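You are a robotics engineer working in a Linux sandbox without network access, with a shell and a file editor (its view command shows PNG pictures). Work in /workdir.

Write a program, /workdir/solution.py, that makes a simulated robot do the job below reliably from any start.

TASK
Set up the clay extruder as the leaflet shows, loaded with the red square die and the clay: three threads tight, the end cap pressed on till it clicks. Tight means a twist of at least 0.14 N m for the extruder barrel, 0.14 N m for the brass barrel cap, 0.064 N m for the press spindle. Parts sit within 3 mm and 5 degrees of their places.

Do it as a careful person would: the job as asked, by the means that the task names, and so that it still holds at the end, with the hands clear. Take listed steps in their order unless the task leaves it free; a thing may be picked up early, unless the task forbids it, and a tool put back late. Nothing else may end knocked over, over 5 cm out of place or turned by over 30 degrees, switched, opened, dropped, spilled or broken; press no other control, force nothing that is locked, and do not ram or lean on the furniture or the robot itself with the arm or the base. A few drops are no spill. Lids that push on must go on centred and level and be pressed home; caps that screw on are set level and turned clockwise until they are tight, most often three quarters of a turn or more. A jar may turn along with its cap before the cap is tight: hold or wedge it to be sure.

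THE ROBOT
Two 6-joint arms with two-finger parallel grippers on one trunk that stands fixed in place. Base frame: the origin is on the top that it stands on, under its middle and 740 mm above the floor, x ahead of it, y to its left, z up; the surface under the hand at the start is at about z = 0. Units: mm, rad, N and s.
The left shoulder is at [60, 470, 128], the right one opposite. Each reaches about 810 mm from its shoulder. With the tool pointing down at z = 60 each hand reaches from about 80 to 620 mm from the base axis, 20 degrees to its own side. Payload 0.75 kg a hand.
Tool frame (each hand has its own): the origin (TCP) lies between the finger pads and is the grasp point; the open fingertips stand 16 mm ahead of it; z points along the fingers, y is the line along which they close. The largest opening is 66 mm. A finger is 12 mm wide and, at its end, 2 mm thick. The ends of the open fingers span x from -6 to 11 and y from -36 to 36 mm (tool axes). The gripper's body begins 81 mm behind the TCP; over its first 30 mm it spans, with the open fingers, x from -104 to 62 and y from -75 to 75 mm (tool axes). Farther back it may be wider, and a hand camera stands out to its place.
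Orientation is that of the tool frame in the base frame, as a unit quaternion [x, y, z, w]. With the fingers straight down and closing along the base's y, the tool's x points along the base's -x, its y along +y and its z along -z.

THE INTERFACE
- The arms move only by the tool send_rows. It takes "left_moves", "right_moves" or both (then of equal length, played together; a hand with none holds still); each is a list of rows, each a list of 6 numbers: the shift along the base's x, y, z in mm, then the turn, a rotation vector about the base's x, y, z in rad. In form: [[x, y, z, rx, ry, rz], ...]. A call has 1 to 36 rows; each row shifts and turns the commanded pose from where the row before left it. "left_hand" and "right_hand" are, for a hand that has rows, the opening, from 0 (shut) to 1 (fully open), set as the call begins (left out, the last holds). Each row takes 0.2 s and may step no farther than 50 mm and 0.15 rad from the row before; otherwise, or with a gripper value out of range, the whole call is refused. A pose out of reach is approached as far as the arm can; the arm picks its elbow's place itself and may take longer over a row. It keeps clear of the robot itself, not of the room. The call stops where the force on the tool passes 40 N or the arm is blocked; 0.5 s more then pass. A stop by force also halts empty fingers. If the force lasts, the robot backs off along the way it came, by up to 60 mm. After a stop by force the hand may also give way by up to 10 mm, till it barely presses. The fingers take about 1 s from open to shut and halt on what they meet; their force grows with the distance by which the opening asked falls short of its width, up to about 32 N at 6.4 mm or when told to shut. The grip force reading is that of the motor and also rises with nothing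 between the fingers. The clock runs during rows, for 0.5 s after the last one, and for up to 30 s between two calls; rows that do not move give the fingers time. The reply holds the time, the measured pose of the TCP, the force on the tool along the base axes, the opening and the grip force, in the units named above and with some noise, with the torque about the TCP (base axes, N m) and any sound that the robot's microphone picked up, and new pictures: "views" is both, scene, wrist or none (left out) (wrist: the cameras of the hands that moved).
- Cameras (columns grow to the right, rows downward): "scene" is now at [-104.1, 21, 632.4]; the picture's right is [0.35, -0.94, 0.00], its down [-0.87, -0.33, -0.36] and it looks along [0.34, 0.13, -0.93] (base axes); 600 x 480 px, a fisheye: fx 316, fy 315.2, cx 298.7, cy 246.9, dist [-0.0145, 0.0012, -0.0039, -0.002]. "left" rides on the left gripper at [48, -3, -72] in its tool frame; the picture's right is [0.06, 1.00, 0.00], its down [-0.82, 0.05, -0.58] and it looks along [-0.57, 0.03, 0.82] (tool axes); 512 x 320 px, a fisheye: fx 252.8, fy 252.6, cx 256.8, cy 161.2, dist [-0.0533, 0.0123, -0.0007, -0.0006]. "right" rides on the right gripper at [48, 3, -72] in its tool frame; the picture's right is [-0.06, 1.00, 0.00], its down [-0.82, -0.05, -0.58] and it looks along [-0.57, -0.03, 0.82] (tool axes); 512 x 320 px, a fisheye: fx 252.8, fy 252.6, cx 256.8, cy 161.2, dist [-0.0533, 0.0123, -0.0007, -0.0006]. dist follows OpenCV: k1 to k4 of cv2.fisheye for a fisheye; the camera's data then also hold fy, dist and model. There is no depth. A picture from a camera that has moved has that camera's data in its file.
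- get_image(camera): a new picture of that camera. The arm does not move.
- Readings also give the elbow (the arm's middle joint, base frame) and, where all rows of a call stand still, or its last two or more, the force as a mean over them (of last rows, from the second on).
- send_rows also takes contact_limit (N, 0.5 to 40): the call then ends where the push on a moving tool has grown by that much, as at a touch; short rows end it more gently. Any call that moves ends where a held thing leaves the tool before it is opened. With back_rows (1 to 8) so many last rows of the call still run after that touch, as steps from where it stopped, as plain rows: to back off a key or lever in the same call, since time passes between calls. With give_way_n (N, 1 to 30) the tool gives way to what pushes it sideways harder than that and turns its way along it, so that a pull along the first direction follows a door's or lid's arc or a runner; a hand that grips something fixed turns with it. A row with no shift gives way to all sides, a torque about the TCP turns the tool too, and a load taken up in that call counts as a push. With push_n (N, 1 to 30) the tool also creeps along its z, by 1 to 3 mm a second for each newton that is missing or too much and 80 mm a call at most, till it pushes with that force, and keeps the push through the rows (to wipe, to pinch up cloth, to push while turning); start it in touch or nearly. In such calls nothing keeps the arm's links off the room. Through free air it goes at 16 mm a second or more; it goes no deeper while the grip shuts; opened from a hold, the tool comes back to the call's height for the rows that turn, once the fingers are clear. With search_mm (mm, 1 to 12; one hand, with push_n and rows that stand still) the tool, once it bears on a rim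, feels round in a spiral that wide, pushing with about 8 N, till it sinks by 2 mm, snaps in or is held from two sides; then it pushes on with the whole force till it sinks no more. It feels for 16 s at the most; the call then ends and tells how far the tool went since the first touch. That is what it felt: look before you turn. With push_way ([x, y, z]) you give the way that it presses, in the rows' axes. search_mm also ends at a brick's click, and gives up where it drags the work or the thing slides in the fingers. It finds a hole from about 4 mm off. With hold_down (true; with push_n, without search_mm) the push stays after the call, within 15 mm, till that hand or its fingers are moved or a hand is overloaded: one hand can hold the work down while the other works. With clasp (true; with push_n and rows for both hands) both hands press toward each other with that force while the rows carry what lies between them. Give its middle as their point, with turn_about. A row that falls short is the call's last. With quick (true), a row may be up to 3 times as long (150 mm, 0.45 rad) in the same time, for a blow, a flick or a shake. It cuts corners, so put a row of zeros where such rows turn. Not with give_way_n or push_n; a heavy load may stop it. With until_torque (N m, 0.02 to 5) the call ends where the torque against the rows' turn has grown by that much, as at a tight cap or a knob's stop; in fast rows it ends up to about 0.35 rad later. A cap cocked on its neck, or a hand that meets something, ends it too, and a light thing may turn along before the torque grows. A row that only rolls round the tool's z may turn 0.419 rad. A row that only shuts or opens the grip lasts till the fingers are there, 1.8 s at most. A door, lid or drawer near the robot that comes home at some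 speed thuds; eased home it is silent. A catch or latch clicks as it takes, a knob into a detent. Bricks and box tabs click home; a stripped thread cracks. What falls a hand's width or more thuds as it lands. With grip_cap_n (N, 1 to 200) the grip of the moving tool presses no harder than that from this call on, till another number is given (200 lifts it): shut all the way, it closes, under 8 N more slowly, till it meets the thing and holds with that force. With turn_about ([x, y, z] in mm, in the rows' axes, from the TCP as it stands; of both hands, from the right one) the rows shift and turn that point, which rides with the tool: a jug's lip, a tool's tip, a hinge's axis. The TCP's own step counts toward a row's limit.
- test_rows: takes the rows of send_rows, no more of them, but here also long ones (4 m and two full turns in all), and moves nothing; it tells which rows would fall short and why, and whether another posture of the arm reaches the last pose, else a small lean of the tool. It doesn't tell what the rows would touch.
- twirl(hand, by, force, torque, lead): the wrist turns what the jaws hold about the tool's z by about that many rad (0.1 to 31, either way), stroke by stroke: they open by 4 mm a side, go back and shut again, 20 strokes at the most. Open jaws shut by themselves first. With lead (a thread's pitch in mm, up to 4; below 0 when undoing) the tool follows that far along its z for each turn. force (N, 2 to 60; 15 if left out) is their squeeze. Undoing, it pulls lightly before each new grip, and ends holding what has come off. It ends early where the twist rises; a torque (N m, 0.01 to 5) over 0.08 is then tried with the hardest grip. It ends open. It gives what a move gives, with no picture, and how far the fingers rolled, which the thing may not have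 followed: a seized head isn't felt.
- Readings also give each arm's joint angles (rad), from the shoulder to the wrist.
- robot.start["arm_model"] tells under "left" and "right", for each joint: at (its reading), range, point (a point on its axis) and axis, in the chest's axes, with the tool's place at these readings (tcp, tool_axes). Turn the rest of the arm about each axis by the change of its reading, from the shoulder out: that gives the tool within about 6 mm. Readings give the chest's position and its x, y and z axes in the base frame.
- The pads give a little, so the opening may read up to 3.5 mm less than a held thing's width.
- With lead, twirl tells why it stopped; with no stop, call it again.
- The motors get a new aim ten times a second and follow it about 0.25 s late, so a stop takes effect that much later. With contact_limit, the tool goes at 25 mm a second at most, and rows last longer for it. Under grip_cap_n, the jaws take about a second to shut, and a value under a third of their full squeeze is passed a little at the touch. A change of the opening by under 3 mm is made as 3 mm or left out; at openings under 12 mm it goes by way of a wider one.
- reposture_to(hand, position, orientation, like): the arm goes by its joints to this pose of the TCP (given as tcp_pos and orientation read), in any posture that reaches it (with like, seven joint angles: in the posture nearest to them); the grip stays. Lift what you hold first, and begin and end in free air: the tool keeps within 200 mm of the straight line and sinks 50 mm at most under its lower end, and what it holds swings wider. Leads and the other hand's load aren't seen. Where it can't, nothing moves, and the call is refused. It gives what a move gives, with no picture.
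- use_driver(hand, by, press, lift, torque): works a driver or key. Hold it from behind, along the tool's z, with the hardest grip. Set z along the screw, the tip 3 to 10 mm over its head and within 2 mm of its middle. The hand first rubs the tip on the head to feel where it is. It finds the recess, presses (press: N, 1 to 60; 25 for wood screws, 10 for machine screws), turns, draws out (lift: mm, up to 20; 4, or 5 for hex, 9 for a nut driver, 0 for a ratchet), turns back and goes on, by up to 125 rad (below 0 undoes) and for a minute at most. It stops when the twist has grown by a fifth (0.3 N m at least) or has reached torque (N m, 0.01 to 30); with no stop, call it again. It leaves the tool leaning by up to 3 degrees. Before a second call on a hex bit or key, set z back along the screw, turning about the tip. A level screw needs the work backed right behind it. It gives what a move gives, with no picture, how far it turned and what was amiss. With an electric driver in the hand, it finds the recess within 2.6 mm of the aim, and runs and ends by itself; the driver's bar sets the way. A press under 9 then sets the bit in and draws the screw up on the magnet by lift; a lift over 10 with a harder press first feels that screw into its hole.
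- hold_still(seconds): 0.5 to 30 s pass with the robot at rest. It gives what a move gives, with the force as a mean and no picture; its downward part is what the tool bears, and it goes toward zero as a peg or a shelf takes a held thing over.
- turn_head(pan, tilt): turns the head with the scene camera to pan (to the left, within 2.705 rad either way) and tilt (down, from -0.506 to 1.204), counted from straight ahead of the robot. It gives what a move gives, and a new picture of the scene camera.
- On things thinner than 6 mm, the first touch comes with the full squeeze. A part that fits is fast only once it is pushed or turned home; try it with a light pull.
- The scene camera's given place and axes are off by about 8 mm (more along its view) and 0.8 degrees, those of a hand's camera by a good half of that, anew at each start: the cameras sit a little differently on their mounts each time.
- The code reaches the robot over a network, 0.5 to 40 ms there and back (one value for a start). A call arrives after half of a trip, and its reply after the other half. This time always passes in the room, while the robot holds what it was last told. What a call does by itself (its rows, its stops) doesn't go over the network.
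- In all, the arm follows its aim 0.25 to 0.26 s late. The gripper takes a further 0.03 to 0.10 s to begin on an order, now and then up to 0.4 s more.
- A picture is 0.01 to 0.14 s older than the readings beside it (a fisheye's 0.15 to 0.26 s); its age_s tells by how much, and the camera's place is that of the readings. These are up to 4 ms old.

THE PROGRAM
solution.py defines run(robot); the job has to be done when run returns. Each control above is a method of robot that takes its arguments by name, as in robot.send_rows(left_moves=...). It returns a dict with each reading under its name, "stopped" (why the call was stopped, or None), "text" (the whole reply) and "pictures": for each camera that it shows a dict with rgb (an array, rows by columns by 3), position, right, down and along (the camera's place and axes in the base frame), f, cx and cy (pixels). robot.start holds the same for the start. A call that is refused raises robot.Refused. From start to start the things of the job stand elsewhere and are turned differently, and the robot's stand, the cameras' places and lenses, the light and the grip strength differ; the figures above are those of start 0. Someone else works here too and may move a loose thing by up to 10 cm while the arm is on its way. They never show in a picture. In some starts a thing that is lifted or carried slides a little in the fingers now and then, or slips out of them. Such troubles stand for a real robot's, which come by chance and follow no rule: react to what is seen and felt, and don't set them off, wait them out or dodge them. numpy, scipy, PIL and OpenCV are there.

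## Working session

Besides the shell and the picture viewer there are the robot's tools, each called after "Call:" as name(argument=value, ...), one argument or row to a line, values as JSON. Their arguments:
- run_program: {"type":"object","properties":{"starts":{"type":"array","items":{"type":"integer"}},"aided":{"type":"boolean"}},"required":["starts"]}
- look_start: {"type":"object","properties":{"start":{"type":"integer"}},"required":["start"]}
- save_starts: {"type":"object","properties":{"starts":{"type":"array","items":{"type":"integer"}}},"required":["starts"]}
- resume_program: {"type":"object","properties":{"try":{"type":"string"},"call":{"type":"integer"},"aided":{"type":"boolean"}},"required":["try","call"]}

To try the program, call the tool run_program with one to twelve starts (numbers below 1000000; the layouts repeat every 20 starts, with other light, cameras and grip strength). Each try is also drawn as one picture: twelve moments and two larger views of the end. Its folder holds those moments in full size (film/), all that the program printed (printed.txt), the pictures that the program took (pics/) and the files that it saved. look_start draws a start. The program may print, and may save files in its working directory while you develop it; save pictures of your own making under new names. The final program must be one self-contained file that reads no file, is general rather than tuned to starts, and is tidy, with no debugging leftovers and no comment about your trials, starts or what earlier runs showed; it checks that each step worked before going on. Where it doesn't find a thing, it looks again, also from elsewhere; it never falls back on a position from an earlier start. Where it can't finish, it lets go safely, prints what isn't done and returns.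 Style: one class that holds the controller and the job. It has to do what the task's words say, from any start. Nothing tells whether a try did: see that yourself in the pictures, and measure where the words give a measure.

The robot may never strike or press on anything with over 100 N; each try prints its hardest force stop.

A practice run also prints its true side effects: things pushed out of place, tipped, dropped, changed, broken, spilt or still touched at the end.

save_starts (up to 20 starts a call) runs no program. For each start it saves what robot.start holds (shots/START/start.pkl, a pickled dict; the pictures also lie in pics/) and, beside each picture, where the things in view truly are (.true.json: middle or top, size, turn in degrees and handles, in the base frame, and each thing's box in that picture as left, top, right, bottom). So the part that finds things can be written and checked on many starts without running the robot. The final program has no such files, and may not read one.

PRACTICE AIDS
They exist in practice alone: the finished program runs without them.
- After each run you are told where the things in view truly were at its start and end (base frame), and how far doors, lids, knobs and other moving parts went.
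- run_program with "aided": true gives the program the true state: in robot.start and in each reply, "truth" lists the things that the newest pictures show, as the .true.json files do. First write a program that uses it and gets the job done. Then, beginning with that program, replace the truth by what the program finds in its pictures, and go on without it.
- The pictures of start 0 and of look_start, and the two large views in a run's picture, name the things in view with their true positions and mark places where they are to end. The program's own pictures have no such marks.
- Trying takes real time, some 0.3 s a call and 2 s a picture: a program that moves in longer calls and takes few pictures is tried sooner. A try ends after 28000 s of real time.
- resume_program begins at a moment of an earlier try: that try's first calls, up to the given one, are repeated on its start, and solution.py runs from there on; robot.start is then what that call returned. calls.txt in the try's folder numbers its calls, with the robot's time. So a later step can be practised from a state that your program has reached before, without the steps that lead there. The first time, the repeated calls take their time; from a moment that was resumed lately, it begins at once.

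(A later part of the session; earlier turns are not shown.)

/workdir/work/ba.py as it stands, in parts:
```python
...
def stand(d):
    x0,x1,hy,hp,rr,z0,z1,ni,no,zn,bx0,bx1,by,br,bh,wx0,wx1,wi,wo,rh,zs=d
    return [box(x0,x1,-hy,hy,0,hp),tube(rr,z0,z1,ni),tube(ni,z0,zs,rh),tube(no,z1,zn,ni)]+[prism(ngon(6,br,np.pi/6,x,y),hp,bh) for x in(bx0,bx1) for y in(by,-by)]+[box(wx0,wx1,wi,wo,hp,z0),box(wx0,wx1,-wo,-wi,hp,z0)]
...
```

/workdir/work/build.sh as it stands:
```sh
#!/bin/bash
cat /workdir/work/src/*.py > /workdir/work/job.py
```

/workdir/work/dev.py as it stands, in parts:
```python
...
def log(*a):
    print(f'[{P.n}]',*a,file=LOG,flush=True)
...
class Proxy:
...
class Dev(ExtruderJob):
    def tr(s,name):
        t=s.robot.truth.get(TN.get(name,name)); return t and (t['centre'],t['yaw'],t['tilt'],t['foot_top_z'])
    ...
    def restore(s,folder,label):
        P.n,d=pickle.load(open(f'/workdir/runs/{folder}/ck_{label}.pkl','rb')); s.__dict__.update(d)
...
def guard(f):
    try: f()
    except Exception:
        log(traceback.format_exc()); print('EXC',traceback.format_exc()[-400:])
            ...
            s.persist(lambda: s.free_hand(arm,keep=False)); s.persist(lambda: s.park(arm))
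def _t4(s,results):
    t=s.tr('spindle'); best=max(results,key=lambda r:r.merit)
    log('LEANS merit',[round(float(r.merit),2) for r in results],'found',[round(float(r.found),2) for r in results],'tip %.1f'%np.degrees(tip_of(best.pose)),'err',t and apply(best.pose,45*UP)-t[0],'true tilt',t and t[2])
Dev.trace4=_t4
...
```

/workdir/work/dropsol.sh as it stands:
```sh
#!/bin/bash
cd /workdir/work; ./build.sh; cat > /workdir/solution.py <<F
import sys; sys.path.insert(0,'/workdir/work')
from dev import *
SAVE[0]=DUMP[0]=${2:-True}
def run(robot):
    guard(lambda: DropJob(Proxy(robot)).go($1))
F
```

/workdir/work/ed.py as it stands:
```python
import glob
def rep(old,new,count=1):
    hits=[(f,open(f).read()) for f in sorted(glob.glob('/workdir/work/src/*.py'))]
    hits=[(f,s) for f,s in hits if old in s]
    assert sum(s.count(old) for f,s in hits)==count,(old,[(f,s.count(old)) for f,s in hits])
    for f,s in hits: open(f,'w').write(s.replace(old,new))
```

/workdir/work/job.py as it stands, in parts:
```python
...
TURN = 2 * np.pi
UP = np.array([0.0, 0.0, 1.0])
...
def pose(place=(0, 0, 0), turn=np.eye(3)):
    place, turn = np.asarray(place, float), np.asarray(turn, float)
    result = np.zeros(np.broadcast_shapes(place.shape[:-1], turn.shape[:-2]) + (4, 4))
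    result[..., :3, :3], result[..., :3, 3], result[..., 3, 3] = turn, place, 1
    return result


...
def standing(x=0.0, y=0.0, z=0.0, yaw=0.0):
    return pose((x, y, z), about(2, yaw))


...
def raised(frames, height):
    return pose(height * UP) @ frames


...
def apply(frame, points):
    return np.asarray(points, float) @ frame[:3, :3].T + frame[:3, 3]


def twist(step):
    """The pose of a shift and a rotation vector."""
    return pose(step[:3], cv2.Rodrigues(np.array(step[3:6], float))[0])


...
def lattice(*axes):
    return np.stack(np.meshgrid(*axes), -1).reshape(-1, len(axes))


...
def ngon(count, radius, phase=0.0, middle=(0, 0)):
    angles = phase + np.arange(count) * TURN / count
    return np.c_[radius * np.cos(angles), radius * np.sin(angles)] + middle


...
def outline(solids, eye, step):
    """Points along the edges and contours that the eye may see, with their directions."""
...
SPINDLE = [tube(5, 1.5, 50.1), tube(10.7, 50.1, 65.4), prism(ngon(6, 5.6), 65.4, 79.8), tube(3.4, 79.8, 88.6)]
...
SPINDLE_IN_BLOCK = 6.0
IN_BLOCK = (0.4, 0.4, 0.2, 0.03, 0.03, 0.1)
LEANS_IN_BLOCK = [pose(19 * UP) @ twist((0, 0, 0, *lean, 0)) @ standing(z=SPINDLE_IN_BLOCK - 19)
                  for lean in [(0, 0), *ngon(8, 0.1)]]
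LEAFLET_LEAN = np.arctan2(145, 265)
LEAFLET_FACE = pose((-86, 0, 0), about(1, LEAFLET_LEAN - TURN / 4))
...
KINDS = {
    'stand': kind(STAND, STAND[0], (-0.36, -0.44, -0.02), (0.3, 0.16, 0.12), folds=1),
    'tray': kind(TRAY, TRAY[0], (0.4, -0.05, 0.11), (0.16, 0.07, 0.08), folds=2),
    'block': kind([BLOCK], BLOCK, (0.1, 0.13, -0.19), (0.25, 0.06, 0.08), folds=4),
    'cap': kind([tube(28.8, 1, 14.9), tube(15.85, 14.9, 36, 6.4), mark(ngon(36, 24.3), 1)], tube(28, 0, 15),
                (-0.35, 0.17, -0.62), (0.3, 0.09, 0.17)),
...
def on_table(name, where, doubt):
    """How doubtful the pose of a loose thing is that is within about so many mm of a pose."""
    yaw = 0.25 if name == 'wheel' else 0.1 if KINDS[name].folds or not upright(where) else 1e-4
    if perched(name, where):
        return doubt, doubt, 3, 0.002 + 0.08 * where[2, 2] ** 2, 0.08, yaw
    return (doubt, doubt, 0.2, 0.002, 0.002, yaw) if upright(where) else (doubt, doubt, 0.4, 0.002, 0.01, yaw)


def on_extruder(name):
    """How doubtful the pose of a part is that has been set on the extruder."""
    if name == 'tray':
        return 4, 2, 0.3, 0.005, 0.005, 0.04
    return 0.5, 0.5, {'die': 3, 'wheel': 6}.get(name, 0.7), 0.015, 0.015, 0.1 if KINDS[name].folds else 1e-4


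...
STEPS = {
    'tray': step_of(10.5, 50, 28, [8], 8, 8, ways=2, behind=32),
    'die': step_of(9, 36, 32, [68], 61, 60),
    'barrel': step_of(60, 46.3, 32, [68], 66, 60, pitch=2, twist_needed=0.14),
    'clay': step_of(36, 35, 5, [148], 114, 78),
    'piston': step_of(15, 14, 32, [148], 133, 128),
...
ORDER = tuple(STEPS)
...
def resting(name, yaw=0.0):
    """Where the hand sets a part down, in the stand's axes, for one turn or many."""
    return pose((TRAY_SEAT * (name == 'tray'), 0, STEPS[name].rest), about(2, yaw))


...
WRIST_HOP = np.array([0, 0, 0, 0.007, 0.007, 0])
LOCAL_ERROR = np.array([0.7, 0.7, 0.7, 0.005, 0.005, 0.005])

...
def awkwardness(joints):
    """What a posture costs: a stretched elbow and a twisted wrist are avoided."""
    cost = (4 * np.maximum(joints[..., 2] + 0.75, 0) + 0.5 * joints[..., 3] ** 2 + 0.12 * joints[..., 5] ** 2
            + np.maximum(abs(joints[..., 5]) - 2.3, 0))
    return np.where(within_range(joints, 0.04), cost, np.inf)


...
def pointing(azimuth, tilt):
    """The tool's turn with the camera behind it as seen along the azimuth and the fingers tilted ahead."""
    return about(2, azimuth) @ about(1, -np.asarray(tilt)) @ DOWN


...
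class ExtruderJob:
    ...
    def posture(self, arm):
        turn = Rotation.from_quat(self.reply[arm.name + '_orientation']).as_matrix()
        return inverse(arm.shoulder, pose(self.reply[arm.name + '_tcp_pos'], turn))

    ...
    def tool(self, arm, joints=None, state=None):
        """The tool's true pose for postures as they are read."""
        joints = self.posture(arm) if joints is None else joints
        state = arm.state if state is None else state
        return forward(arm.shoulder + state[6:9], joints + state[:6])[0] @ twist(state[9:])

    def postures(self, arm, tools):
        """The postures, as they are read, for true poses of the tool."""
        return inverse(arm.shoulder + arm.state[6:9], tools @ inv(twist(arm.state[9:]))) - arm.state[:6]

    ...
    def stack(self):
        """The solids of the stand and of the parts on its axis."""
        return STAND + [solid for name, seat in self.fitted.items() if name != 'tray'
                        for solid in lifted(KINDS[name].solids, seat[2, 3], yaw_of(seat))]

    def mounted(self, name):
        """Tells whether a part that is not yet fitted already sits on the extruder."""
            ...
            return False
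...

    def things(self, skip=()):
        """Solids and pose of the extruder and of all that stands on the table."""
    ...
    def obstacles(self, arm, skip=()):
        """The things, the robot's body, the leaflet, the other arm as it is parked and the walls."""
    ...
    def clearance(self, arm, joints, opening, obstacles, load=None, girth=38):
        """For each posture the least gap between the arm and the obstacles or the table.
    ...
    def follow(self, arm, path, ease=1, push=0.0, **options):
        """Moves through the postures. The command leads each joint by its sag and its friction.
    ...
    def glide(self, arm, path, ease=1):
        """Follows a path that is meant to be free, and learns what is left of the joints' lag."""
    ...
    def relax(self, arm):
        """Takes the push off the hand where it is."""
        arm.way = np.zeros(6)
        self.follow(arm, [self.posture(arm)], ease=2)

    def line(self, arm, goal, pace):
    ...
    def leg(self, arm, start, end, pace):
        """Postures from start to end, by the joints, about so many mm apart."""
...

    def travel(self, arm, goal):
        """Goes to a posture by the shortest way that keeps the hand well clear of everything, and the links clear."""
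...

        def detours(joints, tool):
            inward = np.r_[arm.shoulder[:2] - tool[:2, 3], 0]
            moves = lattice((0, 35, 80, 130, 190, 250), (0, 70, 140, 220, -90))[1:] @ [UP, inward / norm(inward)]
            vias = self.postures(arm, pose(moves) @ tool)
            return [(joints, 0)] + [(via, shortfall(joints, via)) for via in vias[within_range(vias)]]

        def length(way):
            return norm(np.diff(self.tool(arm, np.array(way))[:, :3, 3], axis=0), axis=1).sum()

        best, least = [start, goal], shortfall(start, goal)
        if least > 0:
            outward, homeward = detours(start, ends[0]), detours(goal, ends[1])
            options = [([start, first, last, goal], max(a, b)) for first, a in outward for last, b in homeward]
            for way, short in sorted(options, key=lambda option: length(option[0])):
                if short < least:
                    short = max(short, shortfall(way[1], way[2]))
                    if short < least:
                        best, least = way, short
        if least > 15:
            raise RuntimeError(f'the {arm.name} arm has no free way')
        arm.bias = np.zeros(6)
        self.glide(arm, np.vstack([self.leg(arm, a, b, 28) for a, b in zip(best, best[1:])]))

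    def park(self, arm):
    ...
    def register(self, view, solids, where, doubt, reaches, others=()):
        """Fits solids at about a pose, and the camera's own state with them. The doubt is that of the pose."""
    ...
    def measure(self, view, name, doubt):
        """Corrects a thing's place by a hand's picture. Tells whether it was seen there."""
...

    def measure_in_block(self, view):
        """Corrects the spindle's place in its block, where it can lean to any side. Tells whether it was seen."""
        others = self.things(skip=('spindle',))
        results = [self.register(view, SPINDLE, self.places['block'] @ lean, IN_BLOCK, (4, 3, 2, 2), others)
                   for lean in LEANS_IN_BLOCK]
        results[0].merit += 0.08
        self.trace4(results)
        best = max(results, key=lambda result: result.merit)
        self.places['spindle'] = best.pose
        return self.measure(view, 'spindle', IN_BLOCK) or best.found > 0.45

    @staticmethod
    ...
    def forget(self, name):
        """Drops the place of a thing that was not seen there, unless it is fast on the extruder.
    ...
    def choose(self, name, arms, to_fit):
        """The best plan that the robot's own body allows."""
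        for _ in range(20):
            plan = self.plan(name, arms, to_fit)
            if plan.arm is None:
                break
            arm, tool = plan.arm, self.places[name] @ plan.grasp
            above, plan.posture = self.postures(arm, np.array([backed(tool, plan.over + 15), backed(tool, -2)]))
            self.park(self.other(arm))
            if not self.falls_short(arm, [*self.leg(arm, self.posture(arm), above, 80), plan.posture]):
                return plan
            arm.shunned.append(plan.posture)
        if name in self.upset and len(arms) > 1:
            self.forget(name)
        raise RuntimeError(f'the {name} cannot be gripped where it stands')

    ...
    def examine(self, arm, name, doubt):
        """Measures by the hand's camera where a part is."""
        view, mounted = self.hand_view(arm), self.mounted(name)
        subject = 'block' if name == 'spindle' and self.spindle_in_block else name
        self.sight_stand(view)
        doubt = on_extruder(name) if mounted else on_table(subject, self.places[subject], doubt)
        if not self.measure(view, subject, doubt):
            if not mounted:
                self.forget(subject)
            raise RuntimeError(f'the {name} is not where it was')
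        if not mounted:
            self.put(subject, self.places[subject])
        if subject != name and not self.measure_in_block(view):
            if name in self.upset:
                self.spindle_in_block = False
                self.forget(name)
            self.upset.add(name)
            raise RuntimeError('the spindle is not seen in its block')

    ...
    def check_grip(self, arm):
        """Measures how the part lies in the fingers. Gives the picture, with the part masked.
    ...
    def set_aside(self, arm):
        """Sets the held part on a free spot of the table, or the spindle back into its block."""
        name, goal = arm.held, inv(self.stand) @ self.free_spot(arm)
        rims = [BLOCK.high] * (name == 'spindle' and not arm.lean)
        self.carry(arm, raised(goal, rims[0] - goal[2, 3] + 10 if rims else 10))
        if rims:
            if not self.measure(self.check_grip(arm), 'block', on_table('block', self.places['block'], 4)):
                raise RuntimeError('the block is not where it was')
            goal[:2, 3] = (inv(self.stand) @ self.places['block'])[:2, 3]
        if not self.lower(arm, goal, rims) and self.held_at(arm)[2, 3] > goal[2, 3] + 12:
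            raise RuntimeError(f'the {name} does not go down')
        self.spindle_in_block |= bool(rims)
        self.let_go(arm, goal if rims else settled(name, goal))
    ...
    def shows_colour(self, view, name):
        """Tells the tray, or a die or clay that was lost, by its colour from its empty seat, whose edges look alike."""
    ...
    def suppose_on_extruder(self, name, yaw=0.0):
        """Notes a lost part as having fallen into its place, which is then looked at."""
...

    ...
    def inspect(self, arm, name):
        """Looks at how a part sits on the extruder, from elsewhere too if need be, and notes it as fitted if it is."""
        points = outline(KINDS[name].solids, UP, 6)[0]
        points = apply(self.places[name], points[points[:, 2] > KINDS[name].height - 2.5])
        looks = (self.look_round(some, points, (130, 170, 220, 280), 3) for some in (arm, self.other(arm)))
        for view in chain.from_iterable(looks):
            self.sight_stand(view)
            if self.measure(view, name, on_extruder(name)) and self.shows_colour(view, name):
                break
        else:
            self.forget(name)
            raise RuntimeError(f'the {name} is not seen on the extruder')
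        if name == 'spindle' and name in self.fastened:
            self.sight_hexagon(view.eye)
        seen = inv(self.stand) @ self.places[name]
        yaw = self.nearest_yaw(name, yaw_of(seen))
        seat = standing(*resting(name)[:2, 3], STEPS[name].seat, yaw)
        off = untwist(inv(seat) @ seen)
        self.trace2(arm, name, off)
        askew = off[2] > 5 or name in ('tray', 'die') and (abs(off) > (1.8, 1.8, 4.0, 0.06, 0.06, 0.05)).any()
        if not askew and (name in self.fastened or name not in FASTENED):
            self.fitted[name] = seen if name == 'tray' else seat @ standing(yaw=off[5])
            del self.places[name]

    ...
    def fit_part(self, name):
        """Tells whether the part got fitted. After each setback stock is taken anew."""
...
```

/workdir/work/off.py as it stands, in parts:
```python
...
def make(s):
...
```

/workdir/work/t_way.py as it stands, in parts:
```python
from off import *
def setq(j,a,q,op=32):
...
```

View /workdir/work/a.png

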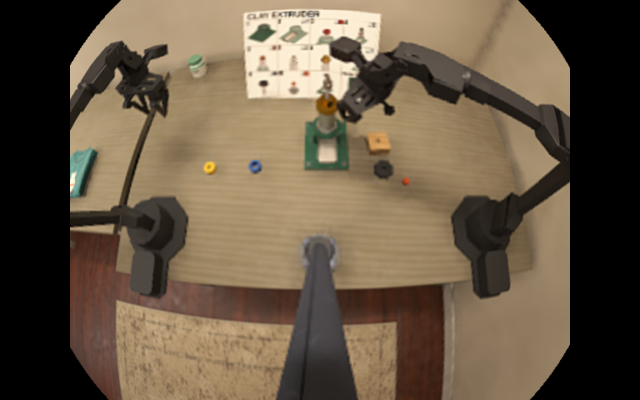

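```bash
cd /workdir/work && export OMP_NUM_THREADS=1 OPENBLAS_NUM_THREADS=1 && cp job.py job_old.py && cat > e23.py <<'E'
from ed import rep
# planner
rep("""        def detours(joints, tool):
            inward = np.r_[arm.shoulder[:2] - tool[:2, 3], 0]
            moves = lattice((0, 35, 80, 130, 190, 250), (0, 70, 140, 220, -90))[1:] @ [UP, inward / norm(inward)]
            vias = self.postures(arm, pose(moves) @ tool)
""","""        def detours(joints, tool, swerves):
            inward = np.r_[arm.shoulder[:2] - tool[:2, 3], 0]
            moves = lattice((0, 35, 80, 130, 190, 250), (0, 70, 140, 220, -90))[1:] @ [UP, inward / norm(inward)]
            vias = np.vstack([self.postures(arm, pose(moves) @ tool), joints + swerves])
""")
rep("""        if least > 0:
            outward, homeward = detours(start, ends[0]), detours(goal, ends[1])
""","""        for allowed, swerves in ((0, SWERVES[:0]), (8, SWERVES)):
            if least <= allowed:
                break
            outward, homeward = detours(start, ends[0], swerves), detours(goal, ends[1], swerves)
""")
rep("""        if least > 15:
            raise RuntimeError(f'the {arm.name} arm has no free way')
        arm.bias = np.zeros(6)
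        self.glide(arm, np.vstack([self.leg(arm, a, b, 28) for a, b in zip(best, best[1:])]))
""","""        path = np.vstack([self.leg(arm, a, b, 28) for a, b in zip(best, best[1:])])
        if least > 15 and self.clearance(arm, path, opening, obstacles, load, 22).min() < 5:
            raise RuntimeError(f'the {arm.name} arm has no free way')
        arm.bias = np.zeros(6)
        self.glide(arm, path)
""")
rep("""LOCAL_ERROR = ""","""SWERVES = lattice((-0.15, 0, 0.15), (0.2, 0.45), (-0.3, 0, 0.25), [0], (-0.3, 0, 0.4), [0])
LOCAL_ERROR = """)
# relax
rep('''        """Takes the push off the hand where it is."""
        arm.way = np.zeros(6)
        self.follow(arm, [self.posture(arm)], ease=2)
''','''        """Takes the push off the hand where it is. If that lifts the hand, it is brought down again."""
        joints, arm.way = self.posture(arm), np.zeros(6)
        self.follow(arm, [joints], ease=2)
        lift = (self.tool(arm) - self.tool(arm, joints))[2, 3]
        if lift > 2:
            self.follow(arm, [self.postures(arm, raised(self.tool(arm, joints), -lift))], ease=2)
''')
# block out of view
rep("""            if not self.measure(self.check_grip(arm), 'block', on_table('block', self.places['block'], 4)):
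                raise RuntimeError('the block is not where it was')
""","""            self.measure(self.check_grip(arm), 'block', on_table('block', self.places['block'], 4))
""")
rep("""        if name in self.upset and len(arms) > 1:
            self.forget(name)
""","""        if len(arms) > 1:
            self.forget(name)
""")
E
python3 e23.py && ./build.sh && python3 t_way.py 2>&1 | tail -2; cat > t_way2.py <<'E'
from t_way import *
import job_old
rng=np.random.default_rng(int(sys.argv[1])); res=[]
for k in range(60):
    j=make(int(rng.integers(20)))
    for n in ORDER[:8]:
        j.fitted[n]=standing(*resting(n)[:2,3],STEPS[n].seat); j.places.pop(n,None)
    a=j.arms[rng.integers(2)]
    if j.leaflet is None: continue
    for _ in range(3000):
        T=pose(j.stand[:3,3]+np.r_[rng.uniform(-200,200,2),rng.uniform(20,60)],pointing(rng.uniform(0,TURN),rng.uniform(-.55,.95)))
        q=j.postures(a,T)
        if np.isfinite(awkwardness(q)) and 2<j.clearance(a,q,32,j.obstacles(a))[0] and j.clearance(a,q,32,[(j.stack(),j.stand)]).min()<15: break
    else: continue
    setq(j,a,q); obs=j.obstacles(a); out=[]
    for cls in (job_old.ExtruderJob,ExtruderJob):
        got=[]; j.glide=lambda arm,path:got.append(j.clearance(a,path,32,obs,None,22).min()); t=time.time()
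        try: cls.travel(j,a,j.postures(a,a.home))
        except RuntimeError: got.append(-99)
        out+=[got[0],time.time()-t]
    res.append([j.clearance(a,q,32,obs,None,22)[0]]+out)
res=np.array(res); print(len(res),'old fail',(res[:,1]==-99).sum(),'new fail',(res[:,3]==-99).sum(),'max t',res[:,4].max()); print(res[(res[:,1]<res[:,0]-5)|(res[:,3]<res[:,0]-5)])
E
(python3 t_way2.py 1 > w1.txt 2>&1 &) ; python3 t_way2.py 2; sleep 20; cat w1.txt
```

```text
path 33 19.886621645453587
3.441620349884033
58 old fail 0 new fail 0 max t 2.525672674179077
[]
```

```bash
cd /workdir/work && cat w1.txt; cat > e24.py <<'E'
from ed import rep
rep("""LEANS_IN_BLOCK = [pose(19 * UP) @ twist((0, 0, 0, *lean, 0)) @ standing(z=SPINDLE_IN_BLOCK - 19)
                  for lean in [(0, 0), *ngon(8, 0.1)]]
""","""LEANS_IN_BLOCK = [pose(13 * UP) @ twist((0, 0, 0, *lean, 0)) @ pose(-13 * UP) for lean in ngon(8, 0.1)]
LEANS_ON_NECK = [twist((0, 0, 4, *lean, 0)) for lean in ngon(12, 0.22)]
""")
rep('''    def measure_in_block(self, view):
        """Corrects the spindle's place in its block, where it can lean to any side. Tells whether it was seen."""
        others = self.things(skip=('spindle',))
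        results = [self.register(view, SPINDLE, self.places['block'] @ lean, IN_BLOCK, (4, 3, 2, 2), others)
                   for lean in LEANS_IN_BLOCK]
        results[0].merit += 0.08
        self.trace4(results)
        best = max(results, key=lambda result: result.merit)
        self.places['spindle'] = best.pose
        return self.measure(view, 'spindle', IN_BLOCK) or best.found > 0.45
''','''    def find_lean(self, view, name, leans, doubt):
        """Leans a part's place in one of some ways if that fits clearly better. Gives the share of edges found."""
        results = [self.register(view, KINDS[name].solids, self.places[name] @ lean, doubt, (4, 3, 2, 2),
                                 self.things(skip=(name,))) for lean in [pose(), *leans]]
        results[0].merit += 0.08
        self.trace4(name, results)
        best = max(results, key=lambda result: result.merit)
        if best is not results[0]:
            self.places[name] = best.pose
        return best.found
''')
rep("""        if subject != name and not self.measure_in_block(view):
            if name in self.upset:
""","""        if subject == name:
            return
        found = self.find_lean(view, name, LEANS_IN_BLOCK, IN_BLOCK)
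        if not self.measure(view, name, IN_BLOCK) and found < 0.45:
            if name in self.upset:
""")
rep("""        points = outline(KINDS[name].solids, UP, 6)[0]
        points = apply(self.places[name], points[points[:, 2] > KINDS[name].height - 2.5])
""","""        supposed, points = self.places[name], outline(KINDS[name].solids, UP, 6)[0]
        points = apply(supposed, points[points[:, 2] > KINDS[name].height - 2.5])
""")
rep("""            if self.measure(view, name, on_extruder(name)) and self.shows_colour(view, name):
                break
""","""            if name == 'die':
                self.find_lean(view, name, LEANS_ON_NECK, on_extruder(name))
            if self.measure(view, name, on_extruder(name)) and self.mounted(name) and self.shows_colour(view, name):
                break
            self.places[name] = supposed
""")
E
python3 e24.py && ./build.sh && python3 - <<'E'
s=open('dev.py').read()
s=s.replace("def _t4(s,results):\n    t=s.tr('spindle');","def _t4(s,name,results):\n    t=s.tr(name);").replace("log('LEANS merit',","log('LEANS',name,'merit',").replace("apply(best.pose,45*UP)","apply(best.pose,KINDS[name].height/2*UP)")
open('dev.py','w').write(s)
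E
cat > /workdir/solution.py <<'F'
import sys; sys.path.insert(0,'/workdir/work')
from dev import *
def run(robot):
    j=Dev(Proxy(robot)); j.restore('048_start296',213); j.suppose_on_extruder('die'); j.informed=False
    j.overviews=[]
    guard(lambda: (j.fit_part('die'), log('END',j.tr('die'))))
F
sed -n '212,214p' ../runs/048_start296/calls.txt
```

```text
55 old fail 3 new fail 0 max t 2.837068796157837
[[  4.4 -99.    0.9   9.7   2.5]
 [  7.1   0.8   0.6  13.9   2.2]
 [  6.6 -99.    1.   13.7   2.8]
 [ 17.7 -99.    0.6  31.6   2.3]]
212 423.5 s send_rows
213 424.2 s send_rows
214 427.4 s send_rows
```

Call:
resume_program(
  try="048_start296",
  call=213,
  aided=true,
)

```text
start 296: the program ran to its end; ended at 536 s after 70 calls; force stops 0; side effects: none; picture: runs/049_start296/film.png
truly, at the start (base frame, mm): catch tray middle [132.0, -1.0, 9.0], turned -6.0 degrees; square die middle [498.0, 105.0, 9.0], turned -171.0 degrees; terracotta clay roll middle [320.0, 211.0, 25.0], turned -53.0 degrees; piston middle [339.0, -371.0, 16.0], turned -75.0 degrees; hand wheel middle [258.0, -234.0, 7.0], turned 161.0 degrees; extruder barrel middle [443.0, 241.0, 44.0], turned 93.0 degrees; brass barrel cap middle [158.0, -266.0, 18.0], turned -102.0 degrees; press spindle middle [263.0, -125.0, 51.0], turned -99.0 degrees; end cap middle [206.0, 47.0, 8.0], turned 148.0 degrees; round die middle [250.0, 180.0, 9.0], turned -90.0 degrees; spindle block middle [263.0, -125.0, 16.0], turned -99.0 degrees; triangle die middle [250.0, 320.0, 9.0], turned -90.0 degrees; leaflet middle [644.0, -73.0, 133.0], turned -88.0 degrees
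truly, at the end (base frame, mm): catch tray middle [320.0, -21.0, 17.0], turned -90.0 degrees; square die middle [350.0, -21.0, 69.0], turned 90.0 degrees; terracotta clay roll middle [320.0, 211.0, 25.0], turned -53.0 degrees; piston middle [339.0, -371.0, 16.0], turned -75.0 degrees; hand wheel middle [258.0, -234.0, 7.0], turned 161.0 degrees; extruder barrel middle [443.0, 241.0, 44.0], turned 93.0 degrees; brass barrel cap middle [158.0, -266.0, 18.0], turned -102.0 degrees; press spindle middle [263.0, -125.0, 51.0], turned -99.0 degrees; end cap middle [206.0, 47.0, 8.0], turned 148.0 degrees; spindle block middle [263.0, -125.0, 16.0], turned -99.0 degrees; round die middle [250.0, 180.0, 9.0], turned -90.0 degrees; triangle die middle [250.0, 320.0, 9.0], turned -90.0 degrees; leaflet middle [644.0, -73.0, 133.0], turned -88.0 degrees
```

```bash
cd /workdir/work && P="SETBACK|LEANS|TOOK|LOWER|INSPECT|SLID|END|Trace|Error" ./lg 049_start296 0 20; grep LEANS ../runs/049_start296/log.txt | cut -c1-260; cat w1.txt | head -1
```

```text
 222 LEANS die merit 0 0 0 0 0 0 0 0 0 0 0 0 0 found 0 0 0 0 0 0 0 0 0 0 0 0 0 tip 11 err 3 -16 -0 true tilt 13
 222 INSPECT die 1 -1 3 -7 -9 -1 truth 350 -20 73 -179 13 58 87
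 245 TOOK die left aside at 354 -38 65 tilt 0 yaw 0 open 34 grip 33 350 -21 73 -179 13 59 87 
 258 SLID die 0 -0 0 -2 -0 0 350 -21 74 179 4 63 84 
 258 LOWER die False 13 -0 -0 66 lean 3 open 34 grip 33 350 -21 74 179 4 63 84 
 258 the die does not go in < adv install
 277 LOWER die True 6 0 -0 63 lean 1 open 34 grip 33 351 -21 72 89 1 62 81 
 283 LEANS die merit 0 0 0 0 0 0 0 0 0 0 0 0 0 found 0 0 0 0 0 0 0 0 0 0 0 0 0 tip 0 err 3 -15 2 true tilt 0
 283 INSPECT die -0 -0 2 0 -0 -0 truth 350 -21 69 90 0 60 78
 283 END 350 -21 69 90 0 60 78 
[222] LEANS die merit [0.35, 0.26, 0.27, 0.23, 0.2, 0.21, 0.26, 0.24, 0.47, 0.47, 0.31, 0.25, 0.24] found [0.43, 0.4, 0.35, 0.32, 0.3, 0.33, 0.36, 0.33, 0.59, 0.67, 0.52, 0.38, 0.4] tip 11.9 err [  3.  -16.7  -0.3] true tilt 13
[283] LEANS die merit [0.58, 0.31, 0.32, 0.31, 0.14, 0.28, 0.32, 0.27, 0.27, 0.29, 0.32, 0.36, 0.36] found [0.62, 0.4, 0.4, 0.38, 0.2, 0.43, 0.45, 0.37, 0.38, 0.39, 0.5, 0.51, 0.53] tip 0.6 err [  3.3 -15.8   2.7] true tilt 0
55 old fail 3 new fail 0 max t 2.837068796157837
```

```bash
cd /workdir/work && rm -rf ../runs/0{2,3}[0-9]_start*/o*.jpg; ./dropsol.sh ORDER && sed -i 's/SAVE\[0\]=DUMP\[0\]=True/SAVE[0]=False/' ../solution.py && cp -r src src_old12
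```

```text
(no output)
```

Call:
run_program(
  starts=[282,285,287,288,290,292,293,294,295,297],
  aided=true,
)

```text
start 282: the program ran to its end; ended at 3174 s after 1248 calls; force stops 0; side effects: ex die square on the floor; picture: runs/050_start282/film.png
truly, at the start (base frame, mm): catch tray middle [206.0, -172.0, 9.0], turned -8.0 degrees; square die middle [271.0, 28.0, 9.0], turned 152.0 degrees; terracotta clay roll middle [454.0, 225.0, 25.0], turned 162.0 degrees; piston middle [68.0, -163.0, 16.0], turned -148.0 degrees; hand wheel middle [336.0, -472.0, 7.0], turned 95.0 degrees; extruder barrel middle [322.0, 112.0, 44.0], turned -39.0 degrees; brass barrel cap middle [343.0, -271.0, 18.0], turned 112.0 degrees; press spindle middle [308.0, -177.0, 51.0], turned -67.0 degrees; end cap middle [482.0, -386.0, 8.0], turned -137.0 degrees; spindle block middle [308.0, -177.0, 16.0], turned -67.0 degrees; triangle die middle [250.0, 270.0, 9.0], turned -90.0 degrees; celadon glaze jar middle [710.0, 430.0, 43.0], turned -110.0 degrees; round die middle [250.0, 130.0, 9.0], turned -90.0 degrees
truly, at the end (base frame, mm): catch tray middle [320.0, -69.0, 17.0], turned -90.0 degrees; square die middle [-248.0, 1109.0, -717.0], turned 88.0 degrees; terracotta clay roll middle [454.0, 225.0, 25.0], turned 162.0 degrees; piston middle [68.0, -163.0, 16.0], turned -148.0 degrees; hand wheel middle [336.0, -472.0, 7.0], turned 95.0 degrees; extruder barrel middle [322.0, 112.0, 44.0], turned -39.0 degrees; brass barrel cap middle [343.0, -271.0, 18.0], turned 112.0 degrees; press spindle middle [308.0, -177.0, 51.0], turned -67.0 degrees; end cap middle [482.0, -386.0, 8.0], turned -137.0 degrees; triangle die middle [250.0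, 270.0, 9.0], turned -90.0 degrees; spindle block middle [308.0, -177.0, 16.0], turned -67.0 degrees; round die middle [250.0, 130.0, 9.0], turned -90.0 degrees
Not done: die, barrel, clay, piston, cap, spindle, wheel, end cap.

start 285: the program ran to its end; ended at 2261 s after 1142 calls; force stops 0; side effects: none; picture: runs/050_start285/film.png
truly, at the start (base frame, mm): catch tray middle [397.0, 241.0, 9.0], turned -27.0 degrees; square die middle [171.0, -46.0, 9.0], turned 99.0 degrees; terracotta clay roll middle [341.0, 54.0, 25.0], turned 77.0 degrees; piston middle [233.0, -316.0, 16.0], turned 40.0 degrees; hand wheel middle [274.0, -409.0, 7.0], turned -162.0 degrees; extruder barrel middle [442.0, -84.0, 44.0], turned 119.0 degrees; brass barrel cap middle [156.0, -170.0, 18.0], turned -123.0 degrees; press spindle middle [337.0, -193.0, 51.0], turned -64.0 degrees; end cap middle [456.0, 47.0, 8.0], turned -168.0 degrees; spindle block middle [337.0, -193.0, 16.0], turned -64.0 degrees; round die middle [250.0, 130.0, 9.0], turned -90.0 degrees; triangle die middle [250.0, 270.0, 9.0], turned -90.0 degrees; leaflet middle [626.0, 39.0, 133.0], turned -99.0 degrees
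truly, at the end (base frame, mm): catch tray middle [315.0, -71.0, 17.0], turned 90.0 degrees; hand wheel middle [350.0, -70.0, 235.0], turned -99.0 degrees; extruder barrel middle [350.0, -70.0, 104.0], turned 120.0 degrees; brass barrel cap middle [350.0, -70.0, 157.0], turned -105.0 degrees; press spindle middle [350.0, -70.0, 207.0], turned -41.0 degrees; end cap middle [350.0, -70.0, 250.0], turned 159.0 degrees; triangle die middle [250.0, 270.0, 9.0], turned -90.0 degrees; spindle block middle [339.0, -201.0, 16.0], turned -60.0 degrees; round die middle [250.0, 130.0, 9.0], turned -90.0 degrees; celadon glaze jar middle [710.0, 430.0, 43.0], turned -110.0 degrees
The extruder is set up.

start 287: the program ran to its end; ended at 2309 s after 1124 calls; force stops 0; side effects: ex clay was dropped, not set down; ex cap was dropped, not set down; ex spindle was dropped, not set down; picture: runs/050_start287/film.png
truly, at the start (base frame, mm): catch tray middle [174.0, 62.0, 9.0], turned -178.0 degrees; square die middle [402.0, 356.0, 9.0], turned 36.0 degrees; terracotta clay roll middle [397.0, 125.0, 25.0], turned -157.0 degrees; piston middle [186.0, -129.0, 16.0], turned -165.0 degrees; hand wheel middle [457.0, -395.0, 7.0], turned 28.0 degrees; extruder barrel middle [314.0, 100.0, 44.0], turned -104.0 degrees; brass barrel cap middle [59.0, -165.0, 18.0], turned -163.0 degrees; press spindle middle [396.0, -166.0, 51.0], turned -88.0 degrees; end cap middle [288.0, -199.0, 8.0], turned -21.0 degrees; round die middle [250.0, 180.0, 9.0], turned -90.0 degrees; spindle block middle [396.0, -166.0, 16.0], turned -88.0 degrees; leaflet middle [584.0, -104.0, 133.0], turned -86.0 degrees; triangle die middle [250.0, 320.0, 9.0], turned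 -90.0 degrees
truly, at the end (base frame, mm): catch tray middle [320.0, -20.0, 17.0], turned -90.0 degrees; piston middle [351.0, -20.0, 144.0], turned 139.0 degrees; hand wheel middle [351.0, -20.0, 235.0], turned 49.0 degrees; extruder barrel middle [350.0, -20.0, 104.0], turned 20.0 degrees; brass barrel cap middle [350.0, -20.0, 157.0], turned -134.0 degrees; press spindle middle [350.0, -20.0, 207.0], turned -11.0 degrees; end cap middle [350.0, -20.0, 250.0], turned 92.0 degrees; triangle die middle [250.0, 320.0, 9.0], turned -90.0 degrees; round die middle [238.0, 181.0, 9.0], turned -88.0 degrees; spindle block middle [395.0, -166.0, 16.0], turned -88.0 degrees; leaflet middle [584.0, -104.0, 133.0], turned -86.0 degrees
The extruder is set up.

start 288: the program ran to its end; ended at 4197 s after 1759 calls; force stops 0; side effects: none; picture: runs/050_start288/film.png
truly, at the start (base frame, mm): catch tray middle [271.0, 225.0, 9.0], turned -16.0 degrees; square die middle [112.0, 350.0, 9.0], turned -125.0 degrees; terracotta clay roll middle [34.0, 114.0, 25.0], turned -25.0 degrees; piston middle [107.0, 203.0, 16.0], turned -167.0 degrees; hand wheel middle [117.0, -265.0, 7.0], turned 73.0 degrees; extruder barrel middle [308.0, 449.0, 44.0], turned -176.0 degrees; brass barrel cap middle [347.0, -136.0, 18.0], turned 127.0 degrees; press spindle middle [231.0, -104.0, 51.0], turned -90.0 degrees; end cap middle [51.0, -104.0, 8.0], turned -13.0 degrees; spindle block middle [231.0, -104.0, 16.0], turned -90.0 degrees; leaflet middle [526.0, 94.0, 133.0], turned -86.0 degrees; round die middle [150.0, 280.0, 9.0], turned -90.0 degrees; triangle die middle [150.0, 420.0, 9.0], turned -90.0 degrees
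truly, at the end (base frame, mm): catch tray middle [216.0, 81.0, 17.0], turned 90.0 degrees; hand wheel middle [143.0, -55.0, 29.0], turned 111.0 degrees; extruder barrel middle [250.0, 80.0, 104.0], turned -151.0 degrees; brass barrel cap middle [250.0, 80.0, 157.0], turned -149.0 degrees; press spindle middle [250.0, 80.0, 207.0], turned 12.0 degrees; end cap middle [51.0, -104.0, 8.0], turned -13.0 degrees; triangle die middle [150.0, 420.0, 9.0], turned -90.0 degrees; round die middle [150.0, 280.0, 9.0], turned -90.0 degrees; spindle block middle [232.0, -105.0, 16.0], turned -91.0 degrees; leaflet middle [526.0, 94.0, 133.0], turned -86.0 degrees; celadon glaze jar middle [610.0, 580.0, 43.0], turned -110.0 degrees
Not done: wheel, end cap.

start 290: the program ran to its end; ended at 1983 s after 997 calls; force stops 0; side effects: none; picture: runs/050_start290/film.png
truly, at the start (base frame, mm): catch tray middle [433.0, -43.0, 9.0], turned 164.0 degrees; square die middle [160.0, 245.0, 9.0], turned -97.0 degrees; terracotta clay roll middle [437.0, 242.0, 25.0], turned 41.0 degrees; piston middle [452.0, 116.0, 16.0], turned 172.0 degrees; hand wheel middle [118.0, -123.0, 7.0], turned 128.0 degrees; extruder barrel middle [298.0, 159.0, 44.0], turned -73.0 degrees; brass barrel cap middle [415.0, -298.0, 18.0], turned 70.0 degrees; press spindle middle [290.0, -155.0, 51.0], turned -77.0 degrees; end cap middle [167.0, -21.0, 8.0], turned -100.0 degrees; round die middle [250.0, 230.0, 9.0], turned -90.0 degrees; spindle block middle [290.0, -155.0, 16.0], turned -77.0 degrees; leaflet middle [662.0, 25.0, 133.0], turned -89.0 degrees; triangle die middle [250.0, 370.0, 9.0], turned -90.0 degrees
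truly, at the end (base frame, mm): catch tray middle [320.0, 30.0, 17.0], turned -90.0 degrees; hand wheel middle [350.0, 30.0, 235.0], turned -63.0 degrees; extruder barrel middle [350.0, 30.0, 104.0], turned -19.0 degrees; brass barrel cap middle [350.0, 30.0, 157.0], turned 34.0 degrees; press spindle middle [350.0, 30.0, 207.0], turned -64.0 degrees; end cap middle [350.0, 30.0, 250.0], turned -72.0 degrees; triangle die middle [250.0, 370.0, 9.0], turned -90.0 degrees; round die middle [250.0, 230.0, 9.0], turned -90.0 degrees; spindle block middle [290.0, -155.0, 16.0], turned -77.0 degrees
The extruder is set up.

start 292: the program ran to its end; ended at 2094 s after 1042 calls; force stops 0; side effects: none; picture: runs/050_start292/film.png
truly, at the start (base frame, mm): catch tray middle [199.0, 175.0, 9.0], turned -89.0 degrees; square die middle [-26.0, 134.0, 9.0], turned -45.0 degrees; terracotta clay roll middle [368.0, 217.0, 25.0], turned 88.0 degrees; piston middle [334.0, -210.0, 16.0], turned 96.0 degrees; hand wheel middle [382.0, -100.0, 7.0], turned -177.0 degrees; extruder barrel middle [73.0, 98.0, 44.0], turned 97.0 degrees; brass barrel cap middle [40.0, -250.0, 18.0], turned 80.0 degrees; press spindle middle [185.0, -84.0, 51.0], turned -102.0 degrees; end cap middle [191.0, -329.0, 8.0], turned -41.0 degrees; leaflet middle [503.0, 179.0, 133.0], turned -88.0 degrees; spindle block middle [185.0, -84.0, 16.0], turned -102.0 degrees; round die middle [150.0, 280.0, 9.0], turned -90.0 degrees
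truly, at the end (base frame, mm): catch tray middle [220.0, 80.0, 17.0], turned 90.0 degrees; hand wheel middle [250.0, 80.0, 235.0], turned -107.0 degrees; extruder barrel middle [250.0, 80.0, 104.0], turned 36.0 degrees; brass barrel cap middle [250.0, 80.0, 157.0], turned -15.0 degrees; press spindle middle [250.0, 80.0, 207.0], turned -47.0 degrees; end cap middle [250.0, 80.0, 250.0], turned -118.0 degrees; triangle die middle [150.0, 420.0, 9.0], turned -90.0 degrees; round die middle [150.0, 280.0, 9.0], turned -90.0 degrees; leaflet middle [503.0, 179.0, 133.0], turned -88.0 degrees; spindle block middle [186.0, -85.0, 16.0], turned -103.0 degrees; celadon glaze jar middle [610.0, 580.0, 43.0], turned -110.0 degrees
The extruder is set up.

start 293: the program ran to its end; ended at 2631 s after 1163 calls; force stops 0; side effects: none; picture: runs/050_start293/film.png
truly, at the start (base frame, mm): catch tray middle [201.0, 178.0, 9.0], turned -71.0 degrees; square die middle [338.0, 277.0, 9.0], turned -174.0 degrees; terracotta clay roll middle [403.0, 461.0, 25.0], turned -6.0 degrees; piston middle [110.0, 263.0, 16.0], turned -22.0 degrees; hand wheel middle [239.0, -273.0, 7.0], turned 18.0 degrees; extruder barrel middle [301.0, 371.0, 44.0], turned 155.0 degrees; brass barrel cap middle [107.0, -174.0, 18.0], turned 24.0 degrees; press spindle middle [345.0, -29.0, 51.0], turned -114.0 degrees; end cap middle [285.0, -104.0, 8.0], turned -154.0 degrees; spindle block middle [345.0, -29.0, 16.0], turned -114.0 degrees; round die middle [200.0, 280.0, 9.0], turned -90.0 degrees; leaflet middle [566.0, 76.0, 133.0], turned -87.0 degrees; triangle die middle [200.0, 420.0, 9.0], turned -90.0 degrees
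truly, at the end (base frame, mm): catch tray middle [270.0, 80.0, 17.0], turned 90.0 degrees; hand wheel middle [300.0, 80.0, 235.0], turned 21.0 degrees; extruder barrel middle [300.0, 80.0, 104.0], turned -113.0 degrees; brass barrel cap middle [300.0, 80.0, 157.0], turned 168.0 degrees; press spindle middle [300.0, 80.0, 207.0], turned 21.0 degrees; end cap middle [300.0, 80.0, 250.0], turned -128.0 degrees; triangle die middle [200.0, 420.0, 9.0], turned -90.0 degrees; round die middle [200.0, 280.0, 9.0], turned -90.0 degrees; spindle block middle [339.0, -30.0, 16.0], turned -114.0 degrees; leaflet middle [566.0, 76.0, 133.0], turned -87.0 degrees
The extruder is set up.

start 294: the program ran to its end; ended at 2096 s after 1046 calls; force stops 0; side effects: none; picture: runs/050_start294/film.png
truly, at the start (base frame, mm): catch tray middle [427.0, 250.0, 9.0], turned -118.0 degrees; square die middle [310.0, 288.0, 9.0], turned 111.0 degrees; terracotta clay roll middle [88.0, 303.0, 25.0], turned -44.0 degrees; piston middle [132.0, 144.0, 16.0], turned -58.0 degrees; hand wheel middle [278.0, -322.0, 7.0], turned -15.0 degrees; extruder barrel middle [468.0, 75.0, 44.0], turned -144.0 degrees; brass barrel cap middle [433.0, -257.0, 18.0], turned 149.0 degrees; press spindle middle [400.0, -46.0, 51.0], turned -97.0 degrees; end cap middle [315.0, -9.0, 8.0], turned 141.0 degrees; spindle block middle [400.0, -46.0, 16.0], turned -97.0 degrees; round die middle [250.0, 280.0, 9.0], turned -90.0 degrees; leaflet middle [630.0, 66.0, 133.0], turned -93.0 degrees; triangle die middle [250.0, 420.0, 9.0], turned -90.0 degrees
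truly, at the end (base frame, mm): catch tray middle [320.0, 79.0, 17.0], turned -90.0 degrees; hand wheel middle [349.0, 80.0, 235.0], turned 29.0 degrees; extruder barrel middle [350.0, 80.0, 104.0], turned -58.0 degrees; brass barrel cap middle [350.0, 80.0, 157.0], turned -64.0 degrees; press spindle middle [350.0, 80.0, 207.0], turned 29.0 degrees; end cap middle [350.0, 80.0, 250.0], turned 98.0 degrees; triangle die middle [250.0, 420.0, 9.0], turned -90.0 degrees; round die middle [250.0, 280.0, 9.0], turned -90.0 degrees; spindle block middle [399.0, -47.0, 16.0], turned -97.0 degrees
The extruder is set up.

start 295: the program ran to its end; ended at 2197 s after 1048 calls; force stops 0; side effects: ex cap was dropped, not set down; ex spindle was dropped, not set down; ex clay was dropped, not set down; picture: runs/050_start295/film.png
truly, at the start (base frame, mm): catch tray middle [378.0, 391.0, 9.0], turned 99.0 degrees; square die middle [232.0, -94.0, 9.0], turned 53.0 degrees; terracotta clay roll middle [268.0, 257.0, 25.0], turned -159.0 degrees; piston middle [382.0, 109.0, 16.0], turned 4.0 degrees; hand wheel middle [253.0, -252.0, 7.0], turned -5.0 degrees; extruder barrel middle [-24.0, 122.0, 44.0], turned -60.0 degrees; brass barrel cap middle [278.0, 150.0, 18.0], turned -42.0 degrees; press spindle middle [372.0, -97.0, 51.0], turned -87.0 degrees; end cap middle [146.0, -39.0, 8.0], turned 58.0 degrees; spindle block middle [372.0, -97.0, 16.0], turned -87.0 degrees; leaflet middle [560.0, 61.0, 133.0], turned -91.0 degrees; triangle die middle [200.0, 370.0, 9.0], turned -90.0 degrees; round die middle [200.0, 230.0, 9.0], turned -90.0 degrees; celadon glaze jar middle [660.0, 530.0, 43.0], turned -110.0 degrees
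truly, at the end (base frame, mm): catch tray middle [270.0, 29.0, 17.0], turned 90.0 degrees; hand wheel middle [300.0, 30.0, 235.0], turned -37.0 degrees; extruder barrel middle [300.0, 30.0, 104.0], turned 58.0 degrees; brass barrel cap middle [300.0, 30.0, 157.0], turned 27.0 degrees; press spindle middle [300.0, 30.0, 207.0], turned -97.0 degrees; end cap middle [300.0, 30.0, 250.0], turned 9.0 degrees; triangle die middle [200.0, 370.0, 9.0], turned -90.0 degrees; round die middle [200.0, 230.0, 9.0], turned -90.0 degrees; spindle block middle [371.0, -94.0, 16.0], turned -87.0 degrees; celadon glaze jar middle [660.0, 530.0, 43.0], turned -110.0 degrees; leaflet middle [560.0, 61.0, 133.0], turned -91.0 degrees
The extruder is set up.

start 297: the program ran to its end; ended at 2171 s after 1060 calls; force stops 0; side effects: none; picture: runs/050_start297/film.png
truly, at the start (base frame, mm): catch tray middle [328.0, 171.0, 9.0], turned 88.0 degrees; square die middle [126.0, 319.0, 9.0], turned 9.0 degrees; terracotta clay roll middle [189.0, 236.0, 25.0], turned -87.0 degrees; piston middle [437.0, 39.0, 16.0], turned 4.0 degrees; hand wheel middle [405.0, -325.0, 7.0], turned 58.0 degrees; extruder barrel middle [448.0, 362.0, 44.0], turned 23.0 degrees; brass barrel cap middle [163.0, -255.0, 18.0], turned 155.0 degrees; press spindle middle [256.0, -25.0, 51.0], turned -92.0 degrees; end cap middle [422.0, -246.0, 8.0], turned -175.0 degrees; spindle block middle [256.0, -25.0, 16.0], turned -92.0 degrees; round die middle [250.0, 280.0, 9.0], turned -90.0 degrees; leaflet middle [600.0, 90.0, 133.0], turned -88.0 degrees; triangle die middle [250.0, 420.0, 9.0], turned -90.0 degrees
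truly, at the end (base frame, mm): catch tray middle [319.0, 81.0, 17.0], turned 88.0 degrees; hand wheel middle [350.0, 80.0, 235.0], turned -163.0 degrees; extruder barrel middle [350.0, 80.0, 104.0], turned 102.0 degrees; brass barrel cap middle [350.0, 80.0, 157.0], turned -118.0 degrees; press spindle middle [350.0, 80.0, 207.0], turned 136.0 degrees; end cap middle [350.0, 80.0, 250.0], turned -97.0 degrees; triangle die middle [250.0, 420.0, 9.0], turned -90.0 degrees; round die middle [250.0, 280.0, 9.0], turned -90.0 degrees; leaflet middle [601.0, 90.0, 133.0], turned -88.0 degrees
The extruder is set up.
```

```bash
cd /workdir/work; for d in ../runs/050_start* ../runs/048_start*; do echo -n "${d##*start}: "; grep -E "\] DROP" $d/log.txt | sed -E 's/.*DROP (.*) at \[.* ([-0-9]+)\.[0-9]* *\]/\1 \2/' | tr '\n' ','; echo; done; for s in 287 295; do echo == $s; P="SETBACK|DROP|EXAM|LOWER|SOUND" ./lg 050_start$s 0 200 | grep -E "clay|cap|spindle|SOUND" | grep -v "end cap" | cut -c1-110 | head -24; done
```

```text
282: tray 70,die 102,
285: tray 91,die 42,barrel 107,clay 140,piston 58,cap 159,spindle 187,wheel 131,end cap 50,
287: tray 52,die 66,barrel 75,clay 157,piston 185,cap 158,spindle 105,wheel 80,end cap 140,
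288: tray 30,die 97,barrel 33,clay 109,piston 81,cap 43,spindle 180,wheel 170,
290: end cap 40,tray 113,die 86,barrel 76,clay 131,piston 88,cap 122,spindle 186,wheel 193,
292: barrel 99,tray 193,die 59,clay 77,piston 75,cap 123,spindle 178,wheel 189,end cap 48,
293: tray 37,die 91,barrel 85,clay 88,piston 107,cap 127,spindle 164,end cap 193,
294: tray 60,die 102,barrel 78,clay 116,piston 67,cap 47,spindle 189,wheel 49,end cap 206,
295: tray 97,die 100,barrel 66,clay 185,piston 176,cap 154,spindle 232,wheel 109,end cap 126,
297: tray 90,die 72,barrel 83,clay 170,piston 198,cap 39,spindle 157,wheel 63,end cap 64,
280: tray 51,die 68,barrel 90,clay 92,piston 50,cap 166,spindle 114,wheel 143,end cap 173,
281: tray 48,die 100,barrel 103,clay 110,piston 148,cap 142,spindle 122,wheel 181,end cap 145,
283: tray 66,die 104,barrel 85,clay 100,piston 174,cap 45,spindle 219,wheel 50,end cap 46,
284: cap 54,tray 48,die 100,barrel 28,clay 50,piston 118,spindle 213,wheel 90,end cap 90,
286: tray 67,die 108,barrel 72,clay 58,piston 75,cap 109,spindle 107,end cap 227,
289: cap 83,tray 66,die 88,barrel 61,clay 98,piston 185,spindle 176,wheel 118,end cap 135,
291: tray 207,die 64,barrel 101,clay 183,piston 169,cap 80,spindle 74,
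296: tray 38,die 62,
== 287
 353 DROP clay at 343 43 157 
 354 SOUND heard: thud thud
 377 the clay is not seen on the extruder < take_stock inspect
 386 EXAM clay 343 80 17 90 -89 truth 327 84 18 -180 90 -3 38 
 405 LOWER clay True 1 -251 225 15 lean 90 open 34 grip 6 106 182 17 -166 90 -4 38 
 411 EXAM clay 121 178 17 90 -75 truth 107 182 17 -166 90 -3 38 
 435 LOWER clay True 1 -242 -32 1 lean 15 open 34 grip 6 104 -57 28 124 166 -1 57 
 441 EXAM clay 127 -51 25 0 0 truth 104 -57 28 124 166 -1 57 
 464 LOWER clay True 3 -0 -0 112 lean 0 open 34 grip 6 349 -20 137 93 179 112 162 
 622 DROP cap at 243 -71 158 
 641 EXAM cap 226 -74 23 7 0 truth 210 -70 22 -146 8 -2 45 
 673 LOWER cap True 12 0 0 145 lean 0 open 31 grip 32 350 -20 163 -131 0 145 181 
 772 DROP spindle at 389 -132 105 
 786 the spindle is not seen in its block < adv pick take take examine
 796 EXAM spindle 390 -132 44 0 0 truth 374 -129 45 -65 0 0 89 
 825 LOWER spindle True 6 0 0 174 lean 1 open 20 grip 33 350 -20 219 -11 0 174 263 
 1107 SOUND heard: snap snap
== 295
 72 SOUND heard: thud thud
 353 DROP clay at 268 103 185 
 378 the clay is not seen on the extruder < take_stock inspect
 387 EXAM clay 179 133 20 87 -77 truth 177 116 18 13 90 -7 43 
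 413 LOWER clay True 1 -182 -239 2 lean 14 open 35 grip 6 116 -217 28 44 166 -2 58 
 419 EXAM clay 117 -193 25 0 0 truth 115 -207 25 44 180 0 50 
 447 LOWER clay True 7 1 1 114 lean 1 open 34 grip 6 301 31 138 32 179 113 164 
 558 DROP cap at 279 131 154 
 572 EXAM cap 281 150 18 0 0 truth 277 135 18 -12 0 0 36 
 600 LOWER cap True 7 -0 -0 146 lean 3 open 30 grip 32 301 30 165 30 4 144 185 
 672 DROP spindle at 333 -11 232 
 673 SOUND heard: thud thud thud thud
 698 the spindle is not seen on the extruder < take_stock inspect
 707 EXAM spindle 273 -91 10 84 -129 truth 270 -105 10 -39 83 -7 27 
 740 LOWER spindle True 5 74 -124 7 lean 0 open 20 grip 32 374 -94 51 -156 3 5 96 
 772 LOWER spindle True 4 0 0 174 lean 0 open 20 grip 33 300 30 219 -97 0 174 263 
 1031 SOUND heard: snap snap
```

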